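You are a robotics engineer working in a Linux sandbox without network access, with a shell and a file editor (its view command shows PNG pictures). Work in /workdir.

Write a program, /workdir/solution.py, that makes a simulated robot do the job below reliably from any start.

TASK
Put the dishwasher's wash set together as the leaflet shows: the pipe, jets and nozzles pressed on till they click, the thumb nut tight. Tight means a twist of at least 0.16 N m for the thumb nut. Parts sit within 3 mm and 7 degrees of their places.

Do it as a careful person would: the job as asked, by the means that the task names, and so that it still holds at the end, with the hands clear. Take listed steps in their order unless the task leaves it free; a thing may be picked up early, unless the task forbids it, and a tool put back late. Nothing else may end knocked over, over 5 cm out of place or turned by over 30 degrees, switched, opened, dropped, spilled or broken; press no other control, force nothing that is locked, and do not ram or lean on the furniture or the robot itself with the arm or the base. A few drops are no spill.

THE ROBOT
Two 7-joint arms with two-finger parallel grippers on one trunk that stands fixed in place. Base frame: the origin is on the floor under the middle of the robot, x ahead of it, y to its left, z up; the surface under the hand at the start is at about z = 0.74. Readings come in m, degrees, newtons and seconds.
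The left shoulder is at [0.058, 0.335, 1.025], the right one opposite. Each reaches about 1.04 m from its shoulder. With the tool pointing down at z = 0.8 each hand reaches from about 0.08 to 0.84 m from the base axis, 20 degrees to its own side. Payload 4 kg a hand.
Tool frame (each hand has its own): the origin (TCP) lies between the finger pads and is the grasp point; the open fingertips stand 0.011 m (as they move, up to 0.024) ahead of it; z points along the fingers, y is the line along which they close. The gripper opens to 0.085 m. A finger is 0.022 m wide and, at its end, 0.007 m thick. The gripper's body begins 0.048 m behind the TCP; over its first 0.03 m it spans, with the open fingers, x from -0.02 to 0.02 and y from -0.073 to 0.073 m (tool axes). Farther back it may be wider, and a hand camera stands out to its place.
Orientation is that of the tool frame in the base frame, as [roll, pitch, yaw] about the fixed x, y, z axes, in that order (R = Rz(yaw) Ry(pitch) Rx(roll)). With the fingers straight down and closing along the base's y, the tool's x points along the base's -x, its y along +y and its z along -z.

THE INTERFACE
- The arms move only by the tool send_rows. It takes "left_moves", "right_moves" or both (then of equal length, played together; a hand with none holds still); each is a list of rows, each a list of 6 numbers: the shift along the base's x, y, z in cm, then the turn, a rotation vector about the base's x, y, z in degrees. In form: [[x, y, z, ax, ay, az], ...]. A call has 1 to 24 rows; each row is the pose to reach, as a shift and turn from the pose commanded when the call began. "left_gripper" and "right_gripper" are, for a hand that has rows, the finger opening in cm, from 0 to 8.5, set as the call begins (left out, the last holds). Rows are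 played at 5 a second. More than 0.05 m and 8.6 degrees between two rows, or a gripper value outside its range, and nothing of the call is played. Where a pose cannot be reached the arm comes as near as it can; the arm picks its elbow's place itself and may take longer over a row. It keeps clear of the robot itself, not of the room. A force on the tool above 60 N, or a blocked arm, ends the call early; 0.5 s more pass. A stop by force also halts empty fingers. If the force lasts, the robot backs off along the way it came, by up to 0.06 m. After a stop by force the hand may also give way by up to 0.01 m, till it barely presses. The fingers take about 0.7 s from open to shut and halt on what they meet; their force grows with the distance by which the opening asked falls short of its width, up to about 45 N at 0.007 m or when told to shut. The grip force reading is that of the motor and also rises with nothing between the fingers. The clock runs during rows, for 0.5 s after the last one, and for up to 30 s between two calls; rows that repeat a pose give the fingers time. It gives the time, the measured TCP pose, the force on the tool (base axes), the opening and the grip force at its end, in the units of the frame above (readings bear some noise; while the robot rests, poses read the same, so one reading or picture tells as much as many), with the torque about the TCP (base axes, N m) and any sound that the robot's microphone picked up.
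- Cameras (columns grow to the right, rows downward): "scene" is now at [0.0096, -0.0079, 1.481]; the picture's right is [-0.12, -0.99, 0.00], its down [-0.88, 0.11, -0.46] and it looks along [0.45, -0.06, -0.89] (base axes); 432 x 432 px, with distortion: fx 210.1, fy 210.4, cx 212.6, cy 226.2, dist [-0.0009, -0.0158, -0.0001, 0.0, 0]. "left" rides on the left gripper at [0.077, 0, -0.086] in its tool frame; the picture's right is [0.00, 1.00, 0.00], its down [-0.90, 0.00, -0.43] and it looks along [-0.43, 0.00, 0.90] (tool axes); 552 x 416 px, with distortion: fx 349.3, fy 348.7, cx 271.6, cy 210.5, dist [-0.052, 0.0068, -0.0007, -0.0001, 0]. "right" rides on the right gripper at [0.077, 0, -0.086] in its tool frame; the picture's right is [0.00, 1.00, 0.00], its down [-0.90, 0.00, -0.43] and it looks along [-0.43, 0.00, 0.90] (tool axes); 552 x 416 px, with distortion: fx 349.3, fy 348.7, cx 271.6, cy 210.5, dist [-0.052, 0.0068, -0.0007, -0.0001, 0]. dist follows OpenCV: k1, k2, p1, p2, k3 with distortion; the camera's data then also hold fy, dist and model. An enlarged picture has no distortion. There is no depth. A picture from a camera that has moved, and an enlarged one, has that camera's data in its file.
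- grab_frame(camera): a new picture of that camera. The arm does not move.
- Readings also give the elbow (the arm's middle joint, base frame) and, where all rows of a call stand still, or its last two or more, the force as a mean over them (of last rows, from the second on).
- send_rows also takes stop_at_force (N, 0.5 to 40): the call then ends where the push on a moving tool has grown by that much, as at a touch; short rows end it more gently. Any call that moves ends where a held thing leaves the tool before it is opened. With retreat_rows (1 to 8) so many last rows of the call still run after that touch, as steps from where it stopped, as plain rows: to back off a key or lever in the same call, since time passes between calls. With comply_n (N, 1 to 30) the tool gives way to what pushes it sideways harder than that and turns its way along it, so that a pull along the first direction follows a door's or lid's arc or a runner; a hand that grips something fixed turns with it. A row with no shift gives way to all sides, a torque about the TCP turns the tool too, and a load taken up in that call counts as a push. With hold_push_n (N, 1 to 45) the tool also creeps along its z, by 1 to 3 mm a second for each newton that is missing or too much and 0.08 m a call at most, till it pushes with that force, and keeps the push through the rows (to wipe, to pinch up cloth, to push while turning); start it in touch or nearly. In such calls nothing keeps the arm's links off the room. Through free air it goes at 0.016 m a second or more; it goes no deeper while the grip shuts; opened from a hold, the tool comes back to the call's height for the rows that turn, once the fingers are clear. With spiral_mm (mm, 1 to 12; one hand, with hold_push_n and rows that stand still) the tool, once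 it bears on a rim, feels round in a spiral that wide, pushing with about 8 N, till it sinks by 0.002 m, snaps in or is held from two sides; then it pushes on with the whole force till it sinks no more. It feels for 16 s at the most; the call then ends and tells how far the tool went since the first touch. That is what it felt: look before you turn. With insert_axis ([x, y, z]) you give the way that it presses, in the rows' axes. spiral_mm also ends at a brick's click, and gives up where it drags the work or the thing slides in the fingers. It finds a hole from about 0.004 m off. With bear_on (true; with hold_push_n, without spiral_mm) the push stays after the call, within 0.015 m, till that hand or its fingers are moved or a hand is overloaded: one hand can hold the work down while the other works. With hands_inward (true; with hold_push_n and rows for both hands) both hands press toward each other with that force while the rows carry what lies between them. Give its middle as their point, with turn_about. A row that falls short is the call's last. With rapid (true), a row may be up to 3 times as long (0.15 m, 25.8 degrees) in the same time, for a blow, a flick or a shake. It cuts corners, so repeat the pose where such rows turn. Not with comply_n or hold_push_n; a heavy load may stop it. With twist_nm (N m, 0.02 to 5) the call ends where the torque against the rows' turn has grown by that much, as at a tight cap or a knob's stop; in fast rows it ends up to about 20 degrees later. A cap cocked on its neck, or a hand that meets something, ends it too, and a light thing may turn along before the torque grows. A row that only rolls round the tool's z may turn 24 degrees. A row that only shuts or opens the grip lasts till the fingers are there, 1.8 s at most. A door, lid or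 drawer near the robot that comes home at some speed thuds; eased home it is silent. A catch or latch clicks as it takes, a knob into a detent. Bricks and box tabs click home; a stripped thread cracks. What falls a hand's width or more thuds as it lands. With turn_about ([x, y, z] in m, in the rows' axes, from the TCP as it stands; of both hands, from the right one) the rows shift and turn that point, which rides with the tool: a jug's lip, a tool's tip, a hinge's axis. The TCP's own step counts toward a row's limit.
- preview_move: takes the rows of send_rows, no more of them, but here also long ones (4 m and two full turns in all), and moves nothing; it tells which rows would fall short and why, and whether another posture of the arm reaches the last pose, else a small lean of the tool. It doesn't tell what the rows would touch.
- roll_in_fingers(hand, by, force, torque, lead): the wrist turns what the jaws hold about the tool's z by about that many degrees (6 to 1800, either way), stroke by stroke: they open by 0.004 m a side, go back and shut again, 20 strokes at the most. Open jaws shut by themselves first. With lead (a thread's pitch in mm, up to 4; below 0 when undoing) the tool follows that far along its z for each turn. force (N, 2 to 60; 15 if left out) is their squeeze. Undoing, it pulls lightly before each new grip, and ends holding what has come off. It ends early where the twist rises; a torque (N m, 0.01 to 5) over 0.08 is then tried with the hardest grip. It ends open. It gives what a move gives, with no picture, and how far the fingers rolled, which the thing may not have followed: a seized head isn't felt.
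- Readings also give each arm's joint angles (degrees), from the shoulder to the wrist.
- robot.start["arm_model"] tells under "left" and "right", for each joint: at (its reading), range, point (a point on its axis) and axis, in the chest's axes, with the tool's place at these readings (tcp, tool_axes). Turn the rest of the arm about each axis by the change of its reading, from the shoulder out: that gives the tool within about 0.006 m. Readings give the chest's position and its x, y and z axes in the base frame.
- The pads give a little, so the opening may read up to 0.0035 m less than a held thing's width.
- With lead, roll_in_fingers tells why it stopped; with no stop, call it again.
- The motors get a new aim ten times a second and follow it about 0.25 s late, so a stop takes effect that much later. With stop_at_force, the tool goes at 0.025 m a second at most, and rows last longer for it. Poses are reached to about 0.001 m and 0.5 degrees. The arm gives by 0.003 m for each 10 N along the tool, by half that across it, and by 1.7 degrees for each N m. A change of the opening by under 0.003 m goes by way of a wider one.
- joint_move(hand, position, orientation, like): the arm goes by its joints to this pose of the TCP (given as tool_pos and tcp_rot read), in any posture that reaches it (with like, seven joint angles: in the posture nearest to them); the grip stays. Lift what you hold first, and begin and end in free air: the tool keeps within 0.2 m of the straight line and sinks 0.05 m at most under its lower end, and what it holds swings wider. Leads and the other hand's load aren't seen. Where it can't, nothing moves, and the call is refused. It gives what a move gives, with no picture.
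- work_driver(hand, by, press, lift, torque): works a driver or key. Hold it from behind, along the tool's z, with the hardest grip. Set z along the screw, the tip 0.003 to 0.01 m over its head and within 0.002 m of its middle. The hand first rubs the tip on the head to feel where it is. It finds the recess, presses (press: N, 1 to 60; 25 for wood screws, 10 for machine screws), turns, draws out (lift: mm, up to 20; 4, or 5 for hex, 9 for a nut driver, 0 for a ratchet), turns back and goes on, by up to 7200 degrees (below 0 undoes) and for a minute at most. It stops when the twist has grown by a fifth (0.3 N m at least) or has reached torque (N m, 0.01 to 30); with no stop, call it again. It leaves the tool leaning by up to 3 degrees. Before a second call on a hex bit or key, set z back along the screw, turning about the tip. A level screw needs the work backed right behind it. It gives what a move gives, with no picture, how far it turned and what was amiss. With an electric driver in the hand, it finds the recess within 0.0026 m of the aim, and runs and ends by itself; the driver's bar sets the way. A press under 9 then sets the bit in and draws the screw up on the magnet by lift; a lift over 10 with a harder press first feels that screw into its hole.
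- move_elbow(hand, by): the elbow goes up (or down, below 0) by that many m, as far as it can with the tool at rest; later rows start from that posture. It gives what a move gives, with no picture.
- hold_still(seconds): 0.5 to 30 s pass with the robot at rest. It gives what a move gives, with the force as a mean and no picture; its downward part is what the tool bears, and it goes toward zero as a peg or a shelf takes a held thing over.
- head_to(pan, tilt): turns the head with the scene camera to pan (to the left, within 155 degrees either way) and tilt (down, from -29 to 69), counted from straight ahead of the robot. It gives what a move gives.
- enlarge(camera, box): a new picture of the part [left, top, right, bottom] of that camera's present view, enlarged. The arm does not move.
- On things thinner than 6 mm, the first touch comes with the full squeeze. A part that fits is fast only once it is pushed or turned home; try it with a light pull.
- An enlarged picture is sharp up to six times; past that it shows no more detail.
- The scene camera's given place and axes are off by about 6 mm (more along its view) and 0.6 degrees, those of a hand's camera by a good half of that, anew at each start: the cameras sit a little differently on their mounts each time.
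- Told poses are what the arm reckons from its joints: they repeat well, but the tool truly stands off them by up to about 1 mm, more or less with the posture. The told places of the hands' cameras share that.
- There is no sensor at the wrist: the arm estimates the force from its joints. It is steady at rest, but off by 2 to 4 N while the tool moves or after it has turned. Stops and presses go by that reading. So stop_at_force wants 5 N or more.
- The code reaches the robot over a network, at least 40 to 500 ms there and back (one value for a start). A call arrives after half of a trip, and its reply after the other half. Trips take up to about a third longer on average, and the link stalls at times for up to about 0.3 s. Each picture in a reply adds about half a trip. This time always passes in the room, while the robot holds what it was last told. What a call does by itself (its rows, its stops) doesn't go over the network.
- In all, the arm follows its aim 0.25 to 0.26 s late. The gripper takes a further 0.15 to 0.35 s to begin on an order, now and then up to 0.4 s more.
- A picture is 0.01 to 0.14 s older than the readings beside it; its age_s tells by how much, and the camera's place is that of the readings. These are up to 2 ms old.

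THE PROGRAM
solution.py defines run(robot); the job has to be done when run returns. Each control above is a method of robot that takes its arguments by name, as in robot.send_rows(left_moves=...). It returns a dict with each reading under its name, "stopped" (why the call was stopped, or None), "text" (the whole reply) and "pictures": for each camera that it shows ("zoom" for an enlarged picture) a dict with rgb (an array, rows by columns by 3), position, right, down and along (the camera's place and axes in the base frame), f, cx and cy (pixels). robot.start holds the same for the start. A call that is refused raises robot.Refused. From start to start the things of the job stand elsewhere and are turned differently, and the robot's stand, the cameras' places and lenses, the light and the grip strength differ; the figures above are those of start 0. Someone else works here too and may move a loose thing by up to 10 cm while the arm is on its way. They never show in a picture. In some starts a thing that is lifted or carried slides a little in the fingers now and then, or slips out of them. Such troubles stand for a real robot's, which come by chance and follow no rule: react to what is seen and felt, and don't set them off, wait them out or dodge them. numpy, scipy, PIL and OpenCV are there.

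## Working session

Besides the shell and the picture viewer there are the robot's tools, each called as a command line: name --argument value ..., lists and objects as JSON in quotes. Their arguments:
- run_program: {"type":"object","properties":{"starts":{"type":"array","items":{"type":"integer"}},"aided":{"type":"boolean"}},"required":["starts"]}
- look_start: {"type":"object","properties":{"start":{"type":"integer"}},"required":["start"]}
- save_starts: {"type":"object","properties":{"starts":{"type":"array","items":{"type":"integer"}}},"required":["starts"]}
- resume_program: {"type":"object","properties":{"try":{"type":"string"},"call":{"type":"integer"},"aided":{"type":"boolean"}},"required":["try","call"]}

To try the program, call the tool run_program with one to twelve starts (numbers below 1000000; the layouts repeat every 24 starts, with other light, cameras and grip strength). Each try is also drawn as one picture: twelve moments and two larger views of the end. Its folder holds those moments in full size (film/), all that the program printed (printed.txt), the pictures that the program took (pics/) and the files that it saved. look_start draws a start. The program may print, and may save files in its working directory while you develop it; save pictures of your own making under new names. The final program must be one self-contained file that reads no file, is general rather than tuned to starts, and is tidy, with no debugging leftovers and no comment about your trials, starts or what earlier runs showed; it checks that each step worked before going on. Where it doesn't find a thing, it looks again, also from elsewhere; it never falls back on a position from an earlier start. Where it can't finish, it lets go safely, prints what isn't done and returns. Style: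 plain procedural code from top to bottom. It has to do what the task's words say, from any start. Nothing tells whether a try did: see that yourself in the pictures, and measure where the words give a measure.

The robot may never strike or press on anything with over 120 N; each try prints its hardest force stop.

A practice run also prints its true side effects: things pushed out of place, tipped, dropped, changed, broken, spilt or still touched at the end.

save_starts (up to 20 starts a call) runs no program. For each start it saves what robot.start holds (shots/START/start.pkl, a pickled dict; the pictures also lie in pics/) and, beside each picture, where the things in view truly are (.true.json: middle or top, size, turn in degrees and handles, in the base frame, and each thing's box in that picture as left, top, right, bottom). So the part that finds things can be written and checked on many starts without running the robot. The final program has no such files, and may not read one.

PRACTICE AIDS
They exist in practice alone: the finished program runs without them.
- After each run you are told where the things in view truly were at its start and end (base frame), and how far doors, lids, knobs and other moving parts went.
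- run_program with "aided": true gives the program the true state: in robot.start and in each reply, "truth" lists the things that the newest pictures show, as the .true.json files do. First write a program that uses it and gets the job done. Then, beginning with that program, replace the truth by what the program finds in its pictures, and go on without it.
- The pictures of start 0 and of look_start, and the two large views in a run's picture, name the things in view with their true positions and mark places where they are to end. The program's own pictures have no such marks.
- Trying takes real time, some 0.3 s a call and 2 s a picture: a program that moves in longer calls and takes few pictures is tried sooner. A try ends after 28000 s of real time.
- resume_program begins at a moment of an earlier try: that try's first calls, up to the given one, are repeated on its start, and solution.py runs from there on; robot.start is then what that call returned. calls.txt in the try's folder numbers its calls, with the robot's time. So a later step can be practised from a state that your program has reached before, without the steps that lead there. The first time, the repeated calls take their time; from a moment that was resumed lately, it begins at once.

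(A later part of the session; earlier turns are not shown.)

```bash
cd /workdir && cat src/3_finding.py
```

```text
# ---------------------------------------------------------------- finding things by colour

def colour_masks(view):
    """Masks of the job's colours, judged against the green table under the same light."""
    rgb = cv2.GaussianBlur(view["rgb"].astype(np.float32), (0, 0), 1.0) + 4
    red, blue = np.log(rgb[..., 0] / rgb[..., 1]), np.log(rgb[..., 2] / rgb[..., 1])
    green = (red + blue < -0.27) & (red < 0.03) & (blue > -0.45) & (blue < -0.05)
    if green.mean() < 0.01:
        return None
    red, blue = red - np.median(red[green]), blue - np.median(blue[green])
    light = rgb[..., 1] / np.median(rgb[..., 1][green])
    masks = dict(red=(red > 0.7) & (blue > -0.45), blue=(blue > 0.38) & (red < 0.08), yellow=blue < -0.45)
    plain = ~(masks["red"] | masks["blue"] | masks["yellow"])
    neutral = plain & (red + blue > 0.16) & (red < 0.45)
    masks.update(steel=neutral, white=neutral & (light > 0.85), grey=neutral | plain & (light < 0.35),
                 black=neutral & (light < 0.75) | plain & (light < 0.42))
    masks["table"] = (np.abs(red + blue) < 0.15) & (np.abs(red - blue) < 0.2)
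    return masks


def find_table(view):
    """The table's frame, with x pointing away from the robot, or None."""
    masks = colour_masks(view)
    if masks is None:
        return None
    field = signed(masks["table"], open_sight(view))
    middle = np.median(back_project(view, np.argwhere(masks["table"])[:, ::-1], TABLE_Z), axis=0)
    score, place = 0, frame(middle, heading(middle))
    for size in (1, 0.3, 0.1):
        inside, outside = (rectangle_outline(*(TABLE_HALF / MM + side * (6 + 40 * size)), 0, 20)[:, 0] for side in (-1, 1))
        spots = np.array(spread_out(place, 0.4 * size, 0.02 * size))[:, :3, 3]
        score, place = best_match(view, field, inside, [outside], spots, heading(place[:, 0]) + size * np.arange(-78, 79, 3))
    dbg("table", place, score)  #dbg
    return place if score > 0.1 else None


def table_spots(step, border):
    xs, ys = (np.arange(border - extent, extent - border, step) for extent in TABLE_HALF)
    return moved(world["table"], np.stack(np.meshgrid(xs, ys, 0), -1).reshape(-1, 3))


def scan_table():
    """One large, sharp view of the whole table, pieced together from enlarged head pictures."""
    whole = take_picture("scene")
    table = find_table(whole)
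    world["table"] = world["table"] if table is None else table
    size = np.array(whole["size"])
    spots = table_spots(0.03, 0)
    pixels = np.clip(project(whole, np.vstack([spots, spots + [0, 0, 0.06]])), 0, size)
    low, high = pixels.min(0), pixels.max(0)
    zoom = 3.2
    side = size[0] / zoom
    mosaic = dict(whole, f=zoom * whole["f"], centre=zoom * (whole["centre"] - low), size=tuple(map(int, zoom * (high - low))))
    tiles = [whole]
    for x in between([low[0] - 3], [max(low[0], high[0] - side) + 3], side - 8)[:, 0]:
        column = pixels[(pixels[:, 0] >= x) & (pixels[:, 0] <= x + side), 1]
        for y in np.arange(column.max() + 3, column.min() + 8, 8 - side):
            corner = np.clip([x, y - side], 0, size - side)
            tiles.append(take_picture("scene", [*corner, *(corner + side)]))
    mosaic["rgb"] = np.zeros((*mosaic["size"][::-1], 3), np.uint8)
    for tile in tiles:
        scale = mosaic["f"] / tile["f"]
        warp = np.column_stack([scale * np.eye(2), mosaic["centre"] - scale * tile["centre"]])
        cv2.warpAffine(tile["rgb"], warp, mosaic["size"], mosaic["rgb"], borderMode=cv2.BORDER_TRANSPARENT)
    return mosaic


def best_match(view, field, inside, outsides, spots, yaws):
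    """The place where the inside points are on the field's +1 and each set of outside points on its -1."""
    if not len(spots):
        return -1.0, None
    probes = np.vstack([inside, *outsides])
    weights = np.concatenate([np.full(len(inside), 0.5 / len(inside))]
                             + [np.full(len(points), -0.5 / len(points) / len(outsides)) for points in outsides])

    def scores(spots, stride):
        return np.array([sample(field, project(view, spots[:, None] + moved(frame(yaw=yaw), probes[::stride]))) @ weights[::stride]
                         for yaw in yaws])

    spots = spots[np.argsort(scores(spots, 5).max(0))[-100:]]
    table = scores(spots, 1)
    yaw, spot = np.unravel_index(table.argmax(), table.shape)
    return table.max(), frame(spots[spot], yaws[yaw])


def signed(mask, sight):
    return cv2.GaussianBlur(2 * mask.astype(np.float32) - 1, (0, 0), 1.2) * sight


def spots_on(view, field, step, height):
    """The spots of the table above which the field is set at this height."""
    spots = table_spots(step, 0.01)
    return spots[sample(field, project(view, spots[:, None] + [0, 0, height]))[:, 0] > 0.3]


def find_plate(view, masks):
    field = signed(masks["steel"], open_sight(view))
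    inside = np.vstack([rectangle_outline(157, 87, 0, 20), rectangle_outline(135, 40, 0, 20)[-20:]])[:, 0]
    outsides = [rectangle_outline(175, 105, 0, 20)[:, 0], np.vstack([circle_outline(11, 0, hole, 6) for hole in HOLES])[:, 0]]
    spots = spots_on(view, cv2.dilate(field, np.ones((15, 15))), 0.008, PLATE_HEIGHT) + [0, 0, PLATE_HEIGHT]
    score, place = best_match(view, field, inside, outsides, spots, np.arange(0, 360, 4))
    dbg("plate score", score)  #dbg
    if score < 0.5:
        return None
    guesses = [guess @ frame(yaw=yaw) for guess in spread_out(place, 0.008, 0.002) for yaw in range(-3, 4)]
    return fit_place(view, in_sight(view, plate_outline(), place), guesses, [0.003, 0.003, 0, 0, 0, 1])[0]


def find_leaflet(view, masks):
    sight = open_sight(view, solids_of(of_kind("plate", True)), 0.004)
    field = signed(~masks["table"], sight)
    inside = on_leaflet(np.linspace(-203, 203, 15), [8, 40, 80, 160])
    outsides = [on_leaflet(np.linspace(-200, 200, 30), -9), on_leaflet([-222, 222], np.arange(5, 120, 10))]
    yaws = heading(world["table"][:, 0]) + np.arange(-30, 31, 2)
    score, place = best_match(view, field, inside, outsides, spots_on(view, field, 0.008, 0.06), yaws)
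    dbg("leaflet score", score)  #dbg
    if score < 0.45:
        return None
    a, b, c, d = on_leaflet([-212, 212], [0, 303]) / MM
    outline = np.vstack([line_outline(*ends, 8) for ends in [(a, b), (a, c), (b, d), (c, d)]])
    guesses = [guess @ frame(yaw=yaw) for guess in spread_out(place, 0.015, 0.003) for yaw in range(-3, 4)]
    return fit_place(view, in_sight(view, outline, place), guesses, [0.003, 0.003, 0, 0, 0, 1])[0]


def match_arm(view, field, kind):
    length, near, far, top = PARTS[kind]["bar"]
    rails = [np.vstack([between((end * 28, side * (near + out), top), (end * (length - 12), side * (far + out), top), 10)
                        for end in (-1, 1) for side in (-1, 1)]) * MM for out in (-4, 8)]
    beyond = np.array([(end * (length + x), 0, top) for end in (-1, 1) for x in (4, 8, 12, 16)]) * MM
    hub = circle_outline(PARTS[kind]["top"][0][0] - 4, PARTS[kind]["top"][0][1], count=12)[:, 0]
    spots = spots_on(view, cv2.dilate(field, np.ones((11, 11))), 0.004, top * MM)
    return best_match(view, field, np.vstack([rails[0], hub]), [np.vstack([rails[1], beyond])], spots, np.arange(0, 180, 2))


def match_upright(view, field, kind, blob):
    middle = np.vstack(SOLIDS[kind])[:, 2].max() / 2
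    spots = back_project(view, blob[::1 + len(blob) // 400], table_height() + middle) - [0, 0, middle]
    spots = spots[over_table(spots, 0.012)]
    if not len(spots):
        return -1.0, None
    spot = spots.mean(0)
    centre = project(view, spot + [0, 0, middle])
    rim = project(view, spot + silhouette(view, body_of(kind), frame(spot), 24)[:, 0]) - centre
    band = unit(rim) * (1.5 + 0.002 * pixels_per_metre(view, spot))
    inside, outside = (back_project(view, centre + offsets, spot[2] + middle) - spot
                       for offsets in (np.vstack([rim - 0.6 * band, 0.6 * rim[::2]]), rim + band))
    return best_match(view, field, inside, [outside], spots, [0])


def find_parts(view, masks, sight):
    """The loose parts that this view shows, as (kind, place, score)."""
    found, sight = [], sight.copy()
    for kind in ARMS:
        if world["needed"][kind]:
            score, place = match_arm(view, signed(masks["steel"], sight), kind)
            dbg_note(kind, score, place)  #dbg
            if score > 0.7:
                found.append((kind, place, score))
            blank_out(sight, view, solids_of([dict(kind=kind, place=place)] if score > 0.7 else of_kind(kind, False)), 0.003)
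    matches = []
    on_table = blank_out(np.ones_like(sight), view, [np.vstack([table_spots(0.02, -0.02) + [0, 0, z] for z in (0, 0.07)])]) < sight
    for kind, part in PARTS.items():
        if kind not in ARMS and world["needed"][kind]:
            field = signed(ndimage.binary_fill_holes(masks[part["colour"]] & on_table), sight)
            count, labels, stats, _ = cv2.connectedComponentsWithStats((field > 0.2).astype(np.uint8))
            matches += [(*match_upright(view, field, kind, np.argwhere(labels == i)[:, ::-1]), kind)
                        for i in range(1, count) if stats[i, cv2.CC_STAT_AREA] > 20]
    for score, place, kind in sorted(matches, key=lambda match: -match[0]):
        taken = sum(other[0] == kind for other in found)
        if score > 0.45: dbg_note(kind, score, place)  #dbg
        if score > 0.6 and taken < world["needed"][kind]:
            solids = solids_of([dict(kind=kind, place=place)])
            if sample(sight, project(view, np.vstack(solids))).mean() > 0.5:
                found.append((kind, place, score))
                blank_out(sight, view, solids)
    return found


def note_parts(view):
    """Bring the list of loose parts up to date with what this view shows."""
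    masks = colour_masks(view)
    if masks is None:
        return
    sight = open_sight(view, solids_of([thing for thing in world["things"] if thing["seated"]]), 0.003)
    for thing in world["things"]:
        if not thing["seated"] and sample(masks["table"] * sight, project(view, np.vstack(solids_of([thing])))).mean() > 0.75:
            forget(thing)
    for kind, place, score in find_parts(view, masks, sight):
        known = nearest_loose(kind, place, 2 * radius_of(kind))
        if known is None or score >= known["score"]:
            forget(known)
            remember(kind, turn_to_handle(view, place) if kind == "basket" else place, score=score)
    for kind, count in world["needed"].items():
        for thing in sorted(of_kind(kind, False)[::-1], key=lambda thing: -thing["score"])[count:]:
            if count < 2 or thing["score"] < SURE:
                forget(thing)
    dbg_things(view)  #dbg


def turn_to_handle(view, place):
    """A basket's place, turned so that its x runs along the handle."""
    field = edge_field(view, max(0.8, 0.7 * MM * pixels_per_metre(view, place[:3, 3])))
    guesses = [spread_out(place @ frame(yaw=yaw), 0.003, 0.001) for yaw in range(0, 180, 3)]
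    scores = np.array([edge_agreement(view, field, part_outline(view, "basket", some[0]), some) for some in guesses])
    return np.reshape(guesses, (-1, 4, 4))[scores.argmax()]


# ---------------------------------------------------------------- finding a part that has strayed

def resting_places(kind):
    """All the ways a part may stand or lie."""
    rests = [resting_place(kind, lean) for lean in (0, *PARTS[kind]["rests"])]
    rests += [resting_place(kind, 0, roll) for roll in PARTS[kind].get("rolls", ())]
    return np.array([frame(yaw=yaw) @ rest for rest in rests
                     for yaw in range(0, 360, 15 if abs(rest[2, 2]) < 1 or kind in ARMS else 360)])


def ground_spots(step):
    """Spots all over the table, the plate and the seated wash arm."""
    spots = table_spots(step, 0.003) + [0, 0, table_height() - TABLE_Z]
    levels = [spots, spots[over_plate(spots, 0)] + [0, 0, PLATE_HEIGHT]]
    for arm in of_kind("wash arm", True):
        length, width, _, top = np.array(PARTS["wash arm"]["bar"]) * MM
        x, y, z = moved(np.linalg.inv(arm["place"]), spots).T
        levels.append(spots[(np.abs(x) < length) & (np.abs(y) < width)] + [0, 0, top - z[0]])
    return np.vstack(levels)


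def with_clues(view, kind):
    """The view with a mask of where no known thing could be taken for this part, and one of its colour there."""
    colours = {other: part["colour"] for other, part in PARTS.items() if part["colour"] in ("red", "blue", "yellow")}
    alike = [thing for thing in world["things"] if colours.get(thing["kind"]) == colours.get(kind) or thing["kind"] == "leaflet"]
    solids = [moved(thing["place"], points) for thing in alike for i, points in enumerate(SOLIDS[thing["kind"]])
              if not (thing["seated"] and (thing["kind"], i) in FLAT_PIECES)]
    unknown, masks = open_sight(view, solids, 0.001), colour_masks(view)
    return dict(view, unknown=unknown, colour=unknown * (masks[PARTS[kind]["colour"]] if masks else 1))


def likeness(view, kind, places, blur, whole=True):
    """For each place, how much the picture there looks like this part; of an arm, the whole or the hub."""
    field = edge_field(view, blur) * view["unknown"][..., None]
    eyes = unit(np.einsum("pji,pj->pi", places[:, :3, :3], view["frame"][:3, 3] - places[:, :3, 3]))
    sides, scores = np.round(np.degrees(np.arcsin(eyes[:, 2])) / 5), np.zeros(len(places))
    if kind in ARMS:
        sides += 100 * np.round(places[:, 2, 2])
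    else:
        places = places @ nudge(turn=np.outer(heading(eyes.T), (0, 0, 1)))
    for side in np.unique(sides):
        some = places[sides == side]
        place = some[len(some) // 2]
        face = face_outline(view, kind, place)[::3]
        if kind in ARMS:
            rails, studs, rims = arm_outlines(kind, roll_of(kind, place))
            outlines = [np.vstack([face, rims[::3]]), rails[::4], studs[::2]][:3 if whole else 1]
        else:
            outlines = [np.vstack([face, silhouette(view, body_of(kind), place, 30)])]
        agreements = [edge_agreement(view, field, outline, some) if len(outline) else 0.15 for outline in outlines]
        scores[sides == side] = sum(agreements) / len(outlines)
    core = np.vstack(body_of(kind))[::23]
    core = 0.8 * core + 0.2 * core.mean(0)
    share = sample(view["colour"], project(view, core @ places[:, :3, :3].transpose(0, 2, 1) + places[:, None, :3, 3]))
    return scores * np.minimum(1, 0.1 + 1.3 * share.mean(1))


def spot_stray(view, kind, ruled_out):
    """The score and the middle of what looks most like a stray part of this kind in the view."""
    spots, rests = ground_spots(0.002), resting_places(kind)
    if kind in ARMS:
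        # On its side, either arm is about as slim as the rinse arm.
        score, place = match_arm(view, signed(view["colour"], view["unknown"]), "rinse arm")
        if score > 0.65 and all(np.linalg.norm(place[:2, 3] - point[:2]) > 0.015 for point in ruled_out):
            return score, middle_of(kind, place)
        rests = [rest for rest in rests[::24] if roll_of(kind, rest) != 90]
    for point in ruled_out:
        spots = spots[np.linalg.norm((spots - point)[:, :2], axis=1) > 0.015]
    eye = view["frame"][:3, 3]
    crossing = spots + (eye - spots) * ((world["plate"][2, 3] - spots[:, 2]) / (eye - spots)[:, 2])[:, None]
    spots, places = spots[~over_plate(crossing, 0.005) | (spots[:, 2] > table_height() + 0.02)], []
    colour = cv2.blur(view["colour"], (11, 11))
    for rest in rests:
        likely = spots[sample(colour, project(view, spots[:, None] + middle_of(kind, rest)))[:, 0] > 0.3]
        places.append(nudge(likely, 0 * likely) @ rest if len(likely) else np.zeros((0, 4, 4)))
    places = np.vstack(places)
    if not len(places):
        return 0.0, None
    scores = likeness(view, kind, places, 1.5, False)
    return scores.max(), middle_of(kind, places[scores.argmax()])


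def guess_pose(views, kind, middles):
    """The place, with its middle near one of these points, at which the part best explains all views."""
    chance, rests = np.random.default_rng(0), resting_places(kind)
    centring = frame((0, 0, PARTS[kind]["bar"][3] * MM / 2) if kind in ARMS else middle_of(kind, frame()))
    leans = np.round([lean_of(rest) for rest in rests])
    weights = 1 / np.sqrt((leans[:, None] == leans).sum(1))
    families = chance.choice(len(rests), 30000, p=weights / weights.sum())
    places = rests[families]
    places[:, :3, 3] = chance.choice(middles, len(places))
    shifts, turns = (np.array([8, 2, 2]) * MM, 4) if kind in ARMS else (2 * MM, 8)
    for size in (1, 0.7, 0.5, 0.3, 0.2, 0.12):
        noise = size * chance.normal(size=(2, len(places), 3))
        places = places @ nudge(shifts * noise[0], turns * noise[1])
        blurs = [1 + 0.001 * size * pixels_per_metre(view, middles[0]) for view in views]
        scores = sum(likeness(view, kind, places @ np.linalg.inv(centring), blur) for view, blur in zip(views, blurs))
        ranked = np.argsort(-scores)
        best = places[ranked[0]] @ np.linalg.inv(centring)
        keep = np.repeat(np.concatenate([ranked[leans[families[ranked]] == lean][:25] for lean in set(leans)]), 50)
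        places, families = places[keep], families[keep]
        places[::3] = places[::3] @ frame(pitch=180)
    return best


def lacks_studs(view, kind, place):
    """Whether a spray arm that seems to lie upright is smooth where its studs should be."""
    height = PARTS[kind]["bar"][3] + 3
    lines = [between((end * x - 8, y, height), (end * x + 8, y, height), 1)
             for x, end, y in product(PARTS[kind]["studs"], (-1, 1), (-1.5, 0, 1.5))]
    pixels = project(view, moved(place, np.array(lines) * MM))
    contrast = np.ptp(np.diff(np.log(sample(view["rgb"], pixels).mean(-1) + 10)), axis=1)
    contrast = contrast[sample(open_sight(view), pixels).min(1) > 0.99]
    return len(contrast) > 0 and contrast.max() < 0.22


def fit_pose(views, kind, middle):
    """The exact place of a part that lies near this point in any way, and the fit's quality."""
    place = guess_pose(views, kind, [middle])
    if PARTS[kind].get("reversible") and lean_of(place) > 90:
        place = place @ frame(2 * middle_of(kind, frame()), pitch=180)
    if kind == "basket" and not has_fallen(kind, place):
        place = turn_to_handle(views[0], place)
    if kind in ARMS and roll_of(kind, place) != 90:
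        upright, on_back = sorted([place, place @ frame((0, 0, PARTS[kind]["bar"][3] * MM), pitch=180)], key=lean_of)
        place = on_back if any(lacks_studs(view, kind, upright) for view in views) else upright
    outlines = [in_sight(view, part_outline(view, kind, place), place, seated_above(middle[2] + 0.01)) for view in views]

    def segments(x):
        return [project(view, moved(place @ nudge(x[:3], x[3:]), outline)) for view, outline in zip(views, outlines)]

    windows = np.maximum(MM * pixels_per_metre(views[0], middle) * np.array([1.5, 1.2, 1]), [3, 2.5, 2])
    x, quality = fit_edges(views, segments, [0.001] * 3 + [3] * 3, windows)
    return squared_up(kind, place @ nudge(x[:3], x[3:])), quality


def squared_up(kind, place):
    """The place without any slight roll, and resting on the table or the plate if it nearly does."""
    rolled = nudge(turn=(roll_of(kind, place), 0, 0))
    if kind in ARMS:
        yaw, lean = heading(place[:, 0]), np.degrees(np.arcsin(place[2, 0])) * (abs(place[2, 0]) > 0.03)
    else:
        rest = nearest_rest(kind, lean_of(place))
        lean = rest if abs(rest - lean_of(place)) < 7 else lean_of(place)
        yaw = heading(-place[:, 2] if lean else place[:, 0])
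    place = frame(middle_of(kind, place), yaw, lean) @ rolled @ frame(-middle_of(kind, frame()))
    gap = min((lowest_of(kind, place) - ground for ground in (table_height(), world["plate"][2, 3])), key=abs)
    return frame((0, 0, -gap)) @ place if -0.008 < gap < 0.0025 else place
```

```bash
cd /workdir && cat src/4_motion.py src/5_survey.py
```

```text
# ---------------------------------------------------------------- reach, clearance and moves

def arm_shape(hand, poses):
    """The likely elbow and wrist for these poses, and the forearm's direction in the tool's axes."""
    up, tilt, side = np.array([0, 0, 1.0]), np.radians(poses[..., 4:]), toward(poses[..., 3])
    axes = [side * np.cos(tilt) + up * np.sin(tilt), toward(poses[..., 3] - 90), side * np.sin(tilt) - up * np.cos(tilt)]
    wrist = poses[..., :3] - WRIST_TO_TCP * axes[2]
    reach = np.linalg.norm(wrist - SHOULDER[hand], axis=-1, keepdims=True)
    line = (wrist - SHOULDER[hand]) / reach
    left = unit(np.cross(up, line))
    along = np.minimum((UPPER_ARM ** 2 - FOREARM ** 2 + reach ** 2) / (2 * reach), UPPER_ARM)
    swivel = 0.94 * np.cross(line, left) + 0.34 * SIDE[hand] * left
    elbow = SHOULDER[hand] + along * line + np.sqrt(UPPER_ARM ** 2 - along ** 2) * swivel
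    return elbow, wrist, np.array([(unit(wrist - elbow) * axis).sum(-1) for axis in axes])


def strain(hand, poses):
    """0 for an easy pose, 1 where the arm nears one of its limits or has failed several times."""
    elbow, wrist, forearm = arm_shape(hand, poses)
    line = wrist - SHOULDER[hand]
    reach, roll, bend = np.linalg.norm(line, axis=-1), heading(forearm), np.degrees(np.arccos(forearm[2]))
    twist = np.abs(wrap(roll - poses[..., 3] + heading(line.T)))
    lean = ((elbow - SHOULDER[hand]) * toward(heading(line.T))).sum(-1)
    ranges = [(reach, 0.66, 0.726), (reach, 0.33, 0.262), (np.abs(roll), 120, 158), (bend, 100, 114),
              (bend, 32, 16), (twist, 50, 90), (lean, 0.09, 0.02), (-SIDE[hand] * heading(line.T), 55, 80)]
    result = np.maximum(0, np.max([(value - easy) / (limit - easy) for value, easy, limit in ranges], axis=0))
    for failed_hand, failed in world["setbacks"]:
        alike = (np.abs(wrap(poses - failed)) < [0.07, 0.07, 0.12, 40, 15]) & (failed_hand == hand)
        result = result + 0.15 * alike[..., :3].all(-1) + 0.5 * alike.all(-1)
    return result


def obstacles(*without):
    things = [thing for thing in world["things"] if not any(thing is other for other in without)]
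    points = np.vstack([np.zeros((0, 3))] + solids_of(things))
    return points[np.unique(np.round(points / 0.004) @ [1, 1e3, 1e6], return_index=True)[1]]


def box_distance(points, place, boxes):
    local = (points - place[:3, 3]) @ place[:3, :3]
    near = local[((local > boxes[:, 0].min(0) - AMPLE_ROOM) & (local < boxes[:, 1].max(0) + AMPLE_ROOM)).all(1)].T[:, None]
    low, high = boxes.transpose(1, 2, 0)[..., None]
    return np.maximum(low - near, near - high).max(0).min(initial=AMPLE_ROOM)


def clearance(hand, poses, gap, points, load=None):
    """For each pose, the room between the hand, its forearm and its load and everything else."""
    boxes, rooms = hand_boxes(gap), []
    to_table, (back_wall, left_wall) = np.linalg.inv(world["table"]), TABLE_HALF + WALL_GAP
    for pose, elbow, wrist in zip(poses, *arm_shape(hand, np.array(poses))[:2]):
        tool = tool_frame(pose)
        x, y, z = moved(to_table @ tool, corners(boxes[2:]).reshape(-1, 3)).T
        slope = np.degrees(np.arcsin(unit(elbow - wrist)[2]))
        forearm = np.array([[(0, -0.05, -0.05), (FOREARM, 0.05, 0.05)]])
        room = [box_distance(points, tool, boxes), box_distance(points, frame(wrist, heading(elbow - wrist), slope), forearm),
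                z.min() + 0.004, back_wall - x.max(), left_wall - y.max()]
        if load:
            room.append(box_distance(points, tool @ load["hold"], bounds_of(load["kind"])))
        rooms.append(min(room))
    return np.array(rooms)


def turn_between(a, b):
    return Rotation.from_matrix(b[:3, :3] @ a[:3, :3].T).as_rotvec(degrees=True)


def aim_of(hand):
    return pose_of(world["aim"][hand])


def play(hand, tools, gap=None, **options):
    """Play these tool frames as rows, and keep track of the one that the arm has been told to hold."""
    start = world["aim"][hand]
    options[hand + "_moves"] = [np.append(100 * (tool - start)[:3, 3], turn_between(start, tool)).tolist() for tool in tools]
    if gap is not None:
        options[hand + "_gripper"] = float(100 * gap)
    reply = command("send_rows", **options)
    world["aim"][hand] = tool_now(hand) if reply["stopped"] or "hold_push_n" in options else tools[-1].copy()
    return reply


def send(hand, poses, gap=None, **options):
    """Play these poses. After a touch, the arm's aim is the nearest point of their path."""
    path = np.array([aim_of(hand), *poses])
    reply = play(hand, [tool_frame(pose) for pose in poses], gap, **options)
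    if reply["stopped"] and "hold_push_n" not in options and "twist_nm" not in options:
        path[:, 3] = np.unwrap(path[:, 3], period=360)
        path = np.linspace(path[:-1], path[1:], 100).reshape(-1, 5)
        miss = np.linalg.norm(wrap(path - pose_of(tool_now(hand))) * [1, 1, 1, MM, MM], axis=1)
        world["aim"][hand] = tool_frame(path[miss.argmin()])
    return reply


def trim_aim(hand):
    """At rest in free air the tool stands where it was told to, give or take a little noise."""
    aim, tool = world["aim"][hand], tool_now(hand)
    shift, turn = tool[:3, 3] - aim[:3, 3], turn_between(aim, tool)
    aim[:3, 3] += shift * (1 if np.linalg.norm(shift) > 1.2 * MM else 0.25)
    aim[:3, :3] = nudge(turn=turn * (1 if np.linalg.norm(turn) > 0.9 else 0.25))[:3, :3] @ aim[:3, :3]


def straight(start, goal, step=0.025):
    """The rows of a straight move."""
    change = wrap(goal - start)
    rows = 1 + int(max(np.linalg.norm(change[:3]) / step, np.linalg.norm(change[3:]) / 7))
    return [start + change * (i + 1) / rows for i in range(rows)]


def glide(hand, goal, **options):
    return send(hand, straight(aim_of(hand), goal), **options)


def swing_hand(hand, by, step=7.6, sink=0.0, **options):
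    """Turn the hand about the spindle."""
    shares = np.linspace(0, 1, 2 + min(23, int(abs(by) / step)))[1:]
    return send(hand, [pose_of(about_spindle(hand, by * share, -sink * share) @ world["aim"][hand]) for share in shares], **options)


def set_gap(hand, gap):
    return send(hand, [aim_of(hand)], gap)


def to_polar(hand, pose, roll=None):
    """A pose as the wrist's bearing and distance from the shoulder, height, relative yaw and tilt."""
    _, wrist, forearm = arm_shape(hand, pose)
    line = wrist - SHOULDER[hand]
    roll = heading(forearm) if roll is None else roll
    return np.array([heading(line), np.hypot(*line[:2]), pose[2], roll + wrap(pose[3] - heading(line) - roll), pose[4]])


def from_polar(hand, polar, reach=0.7255):
    """The poses for these polar values, drawn in where the arm would fall short."""
    bearing, distance, height, yaw, tilt = np.transpose(polar)
    rise = height + WRIST_TO_TCP * np.cos(np.radians(tilt)) - SHOULDER[hand][2]
    distance = np.minimum(distance, np.sqrt(reach ** 2 - rise ** 2))
    lean = WRIST_TO_TCP * np.sin(np.radians(tilt))
    x, y, _ = (SHOULDER[hand] + distance[:, None] * toward(bearing) + lean[:, None] * toward(bearing + yaw)).T
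    return np.column_stack([x, y, height, bearing + yaw, tilt])


def route(hand, knots):
    """Poses through these polar knots, three to a row."""
    polar = np.vstack([np.linspace(a, b, 40) for a, b in zip(knots, knots[1:])])
    change = np.diff(from_polar(hand, polar), axis=0)
    rows = np.maximum(np.linalg.norm(change[:, :3], axis=1) / 0.044, np.linalg.norm(change[:, 3:], axis=1) / 7.8)
    rows = np.append(0, np.cumsum(rows + 1e-9))
    stops = np.linspace(0, rows[-1], 3 * int(np.ceil(rows[-1])) + 1)
    return from_polar(hand, np.column_stack([np.interp(stops, rows, values) for values in polar.T]))


def find_route(hand, goal, gap, load):
    """The best of a family of routes: short, clear of everything known and, with a load, low."""
    start, roll = aim_of(hand), wrist_roll(hand)
    first, last = to_polar(hand, start, roll), to_polar(hand, goal)
    routes = [route(hand, [first, last])]
    for back in (0, 0.08):
        ends = [to_polar(hand, pose - [*(back * tool_frame(pose)[:3, 2]), 0, 0], near)
                for pose, near in [(start, roll), (goal, last[3])]]
        lowest = max(ends[0][2], ends[1][2])
        for share in (0, 0.3, 0.5, 0.7) if load and not back else (0,):
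            foot = ends[0] + share * (ends[1] - ends[0]) * [1, 1, 0, 1, 1]
            for height in np.arange(lowest, max(lowest + 0.01, TRAVEL_TOP), 0.035):
                for distance in (0.8, 0.58, 0.45):
                    tops = [np.array([end[0], min(end[1], distance), height, *end[3:]]) for end in (foot, ends[1])]
                    routes.append(route(hand, [first, foot, *tops, ends[1], last]))
    other = other_hand(hand)
    points = np.vstack([obstacles(), *arm_surface(other, reading(other, "elbow"), tool_now(other))])
    lengths = [len(poses) / 3 + (200 * (poses[:, 2].mean() - TABLE_Z) if load else 0) for poses in routes]
    best = np.inf, None
    for cost, poses in sorted(zip(lengths, routes), key=lambda pair: pair[0]):
        cost += 60 * max(0, strain(hand, poses).max() - max(1.0, strain(hand, start)))
        if cost < best[0]:
            room = clearance(hand, poses, gap, points, load)
            wanted = [0.8 * room[i] + 0.1 * np.linalg.norm(poses[:, :3] - poses[i, :3], axis=1) for i in (0, -1)]
            cost += 3000 * max(0, np.max(np.minimum(np.minimum(*wanted), 0.9 * AMPLE_ROOM) - room))
            if cost < best[0]:
                best = cost, poses
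                dbg_room = room.min()  #dbg
    dbg("route", hand, len(best[1]) // 3, "cost", best[0], "room", dbg_room * 1000, "strain", strain(hand, best[1]).max(), "z", best[1][:, 2].mean(), "to", goal)  #dbg
    return best[1]


def other_hand(hand):
    return "right" if hand == "left" else "left"


def follow_route(hand, goal, gap, load):
    """Returns why the hand was stopped on its way, or None."""
    poses = find_route(hand, goal, max(gap or 0, reading(hand, "finger_gap")), load)
    rows = [poses[1], *poses[3:-1:3], poses[-2], goal, goal]
    for part in np.array_split(rows, 1 + (len(rows) - 1) // 22):
        stopped = send(hand, part, gap)["stopped"]
        if stopped:
            break
    trim_aim(hand)
    return stopped


def recover_posture(hand, load):
    """Lift the hand and bring the arm back into its usual posture by its joints."""
    dbg("RECOVER", hand, reading(hand, "joint angles"))  #dbg
    bearing, distance, _, yaw, tilt = to_polar(hand, aim_of(hand))
    ahead = np.clip(bearing, -40, 40)
    lifted, easy = from_polar(hand, [(bearing, distance, TRAVEL_TOP, yaw, tilt), (ahead, 0.45, TRAVEL_TOP, 0, 0)], 0.68)
    follow_route(hand, lifted, None, load)
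    orientation = Rotation.from_matrix(tool_frame(easy)[:3, :3]).as_euler("xyz", degrees=True)
    command("joint_move", hand=hand, position=easy[:3].tolist(), orientation=orientation.tolist(),
            like=[float(-SIDE[hand] * ahead), 20, 0, 75, 0, 85, 0])
    world["aim"][hand] = tool_now(hand)


def travel(hand, goal, gap=None, load=None):
    """Go to a pose through free air; tells whether the hand got there."""
    bent_backwards, askew = reading(hand, "joint angles")[[1, 5]].min() < 0, abs(tool_now(hand)[2, 1]) > 0.08
    if bent_backwards or askew:
        recover_posture(hand, load)
    stopped = follow_route(hand, goal, gap, load)
    arrived = not stopped and np.linalg.norm(tool_now(hand)[:3, 3] - goal[:3]) < 0.004
    if not arrived and "left the tool" not in str(stopped):
        world["setbacks"].append((hand, goal))
    return arrived


def park(hand):
    """Swing the arm aside, out of the other arm's way and out of the head camera's view of the table."""
    eye = frame((0, 0, 1.48), heading(world["table"][:, 3]), 40) * [1, -1, -1, 1]
    view = dict(frame=eye, f=100, centre=np.array([150, 150]))
    spots = project(view, table_spots(0.05, 0.05))
    ahead = heading(world["table"][:3, 3] - SHOULDER[hand])
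    yaw = np.clip(wrist_roll(hand), -100, 100)
    swings = np.arange(30, 121, 10)
    poses = from_polar(hand, [(ahead + SIDE[hand] * swing, 0.37, TABLE_Z + 0.29, yaw, 0) for swing in swings])
    costs = swings / 1000 + 100 * (AMPLE_ROOM - clearance(hand, poses, WIDE_OPEN, obstacles()))
    costs += np.maximum(0, 0.98 - np.linalg.norm(poses[:, :3] - SHOULDER[other_hand(hand)], axis=1))
    for i, pose in enumerate(poses):
        arm = arm_surface(hand, arm_shape(hand, pose)[0], tool_frame(pose))
        costs[i] += 1 - sample(blank_out(np.ones((300, 300), np.float32), view, arm), spots).mean()
    travel(hand, poses[costs.argmin()], WIDE_OPEN)
    world["parked"].add(hand)


def bring_in(hand):
    """Give this hand the table to itself."""
    if other_hand(hand) not in world["parked"]:
        park(other_hand(hand))
    world["parked"].discard(hand)


def park_both():
    for hand in SIDE:
        if hand not in world["parked"]:
            park(hand)


# ---------------------------------------------------------------- surveying and measuring

def viewpoint(hand, points, distance, yaws, tilts=(-10, 5, 20, 35, 48), solids=(), side=0):
    """A score and the pose from which the hand camera sees these points best: from above or, with
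    a side of 1 or -1, aslant from the left or the right."""
    target, polar = points.mean(0), []
    for yaw in heading(target - SHOULDER[hand]) + np.array(yaws):
        for tilt in tilts:
            for way in (distance, distance + 0.06):
                camera = hand_view(hand, tool_frame([0, 0, 0, yaw, tilt]))["frame"]
                polar.append(to_polar(hand, np.array([*(target - moved(camera, (0, -0.15 * way, way))), yaw, tilt])))
    poses = from_polar(hand, polar, 0.7)
    poses = poses[strain(hand, poses) < 0.9]
    best, things = (-1.0, None), obstacles()
    for pose in poses:
        view = hand_view(hand, tool_frame(pose))
        ray = view["frame"][:3, 3] - target
        score = sample(open_sight(view, solids), project(view, points)).mean()
        score -= 0.05 * strain(hand, pose) + 0.3 * (1 - unit(ray)[2]) + abs(np.linalg.norm(ray) - distance)
        score += 0.2 * side * unit(ray) @ toward(heading(target) + 90)
        if score > best[0] and clearance(hand, [pose], WIDE_OPEN, things)[0] > 0.025:
            best = score, pose
    return best


def calibrate(hand):
    """Look at the plate from several sides to learn where it is and how the hand camera sits."""
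    bring_in(hand)
    turn = np.sign(wrist_roll(hand)) or 1
    views = []
    for yaw, tilts, end in [(115, (-10, 5), 1), (40, (30, 42), -1), (-40, (15, 30, 42), 1), (-115, (-10, 5), -1)]:
        points = moved(world["plate"], plate_outline()[:, 0] * [0.7, 1, 1] + [0.06 * end, 0, 0])
        score, pose = viewpoint(hand, points, 0.33, turn * yaw + np.array([-20, 0, 20]), tilts)
        dbg("view", hand, score, pose)  #dbg
        if score > 0 and travel(hand, pose, WIDE_OPEN):
            views.append(take_picture(hand))
    if not views:
        return views
    fits = [fit_place(view, in_sight(view, plate_outline(), world["plate"]), spread_out(world["plate"], 0.03, 0.002),
                      [0.003, 0.003, 0.004, 0, 0, 1]) for view in views]
    plate = max(fits, key=lambda fit: fit[1])[0]
    plate[:3, 3] = [*np.median([place[:2, 3] for place, _ in fits], axis=0), TABLE_Z + PLATE_HEIGHT]
    outlines = [in_sight(view, plate_outline(), plate) for view in views]

    def segments(x):
        return [project(corrected(view, x[4:]), moved(plate @ frame(x[:3], x[3]), outline)) for view, outline in zip(views, outlines)]

    spread = [0.005, 0.005, 0.001, 1] + [0.004, 0.004, 0.006] + [0.5] * 3 + [0.1] * 3
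    x, quality = fit_edges(views, segments, spread, [12, 8, 5, 3, 2, 1.5, 1.5])
    dbg("calibrated", hand, len(views), "q", quality, plate @ frame(x[:3], x[3]), x[4:7] * 1000, x[7:], [round(f[1], 2) for f in fits])  #dbg
    if quality > 0.6:
        world["correction"][hand], world["plate_for"][hand] = x[4:], plate @ frame(x[:3], x[3])
    return [corrected(view) for view in views]


def correct_head_camera(view, seen):
    """Correct the head camera, which saw the plate at this place, by where the plate truly is."""
    start = world["correction"]["scene"] + np.pad((world["plate"] - seen)[:3, 3] @ view["frame"][:3, :3], (0, 6))
    outline = moved(world["plate"], in_sight(view, plate_outline(), seen))
    x, quality = fit_edges([view], lambda x: [project(corrected(view, start + x), outline)],
                           [0.012] * 3 + [0.7] * 3 + [0] * 3, [6, 4, 2, 1.5, 1.5])
    dbg("head", quality, (start + x)[:3] * 1000, x[3:6])  #dbg
    world["correction"]["scene"] = start + x if quality > 0.6 else start
    return corrected(view)


def face_table():
    """Turn the head to the middle of the table, searching for it if need be."""
    for pan in (None, 0, 60, -60):
        if pan is not None:
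            command("head_to", pan=pan, tilt=50)
        world["table"] = find_table(take_picture("scene"))
        if world["table"] is not None:
            command("head_to", pan=float(heading(world["table"][:, 3])), tilt=54)
            return True
    return False


def note_fixtures(view, masks):
    world["things"] = []
    remember("plate", world["plate"], True)
    leaflet = find_leaflet(view, masks)
    if leaflet is not None:
        remember("leaflet", leaflet, True)
    note_seated()


def survey():
    """Find the table, the plate, the leaflet and the parts, and calibrate all three cameras."""
    for _ in range(3):
        if not face_table():
            continue
        world["parked"].clear()
        park_both()
        view = scan_table()
        masks = colour_masks(view)
        seen = find_plate(view, masks)
        if seen is None:
            continue
        world["plate"] = seen
        note_fixtures(view, masks)
        far, near = sorted(SIDE, key=lambda hand: -np.linalg.norm(SHOULDER[hand] - seen[:3, 3]))
        views = calibrate(far) + calibrate(near)
        if near in world["plate_for"]:
            world["plate"] = world["plate_for"][near]
            view = correct_head_camera(view, seen)
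            note_fixtures(view, masks)
            for view in [view, *views]:
                note_parts(view)
            return True
    return False
```

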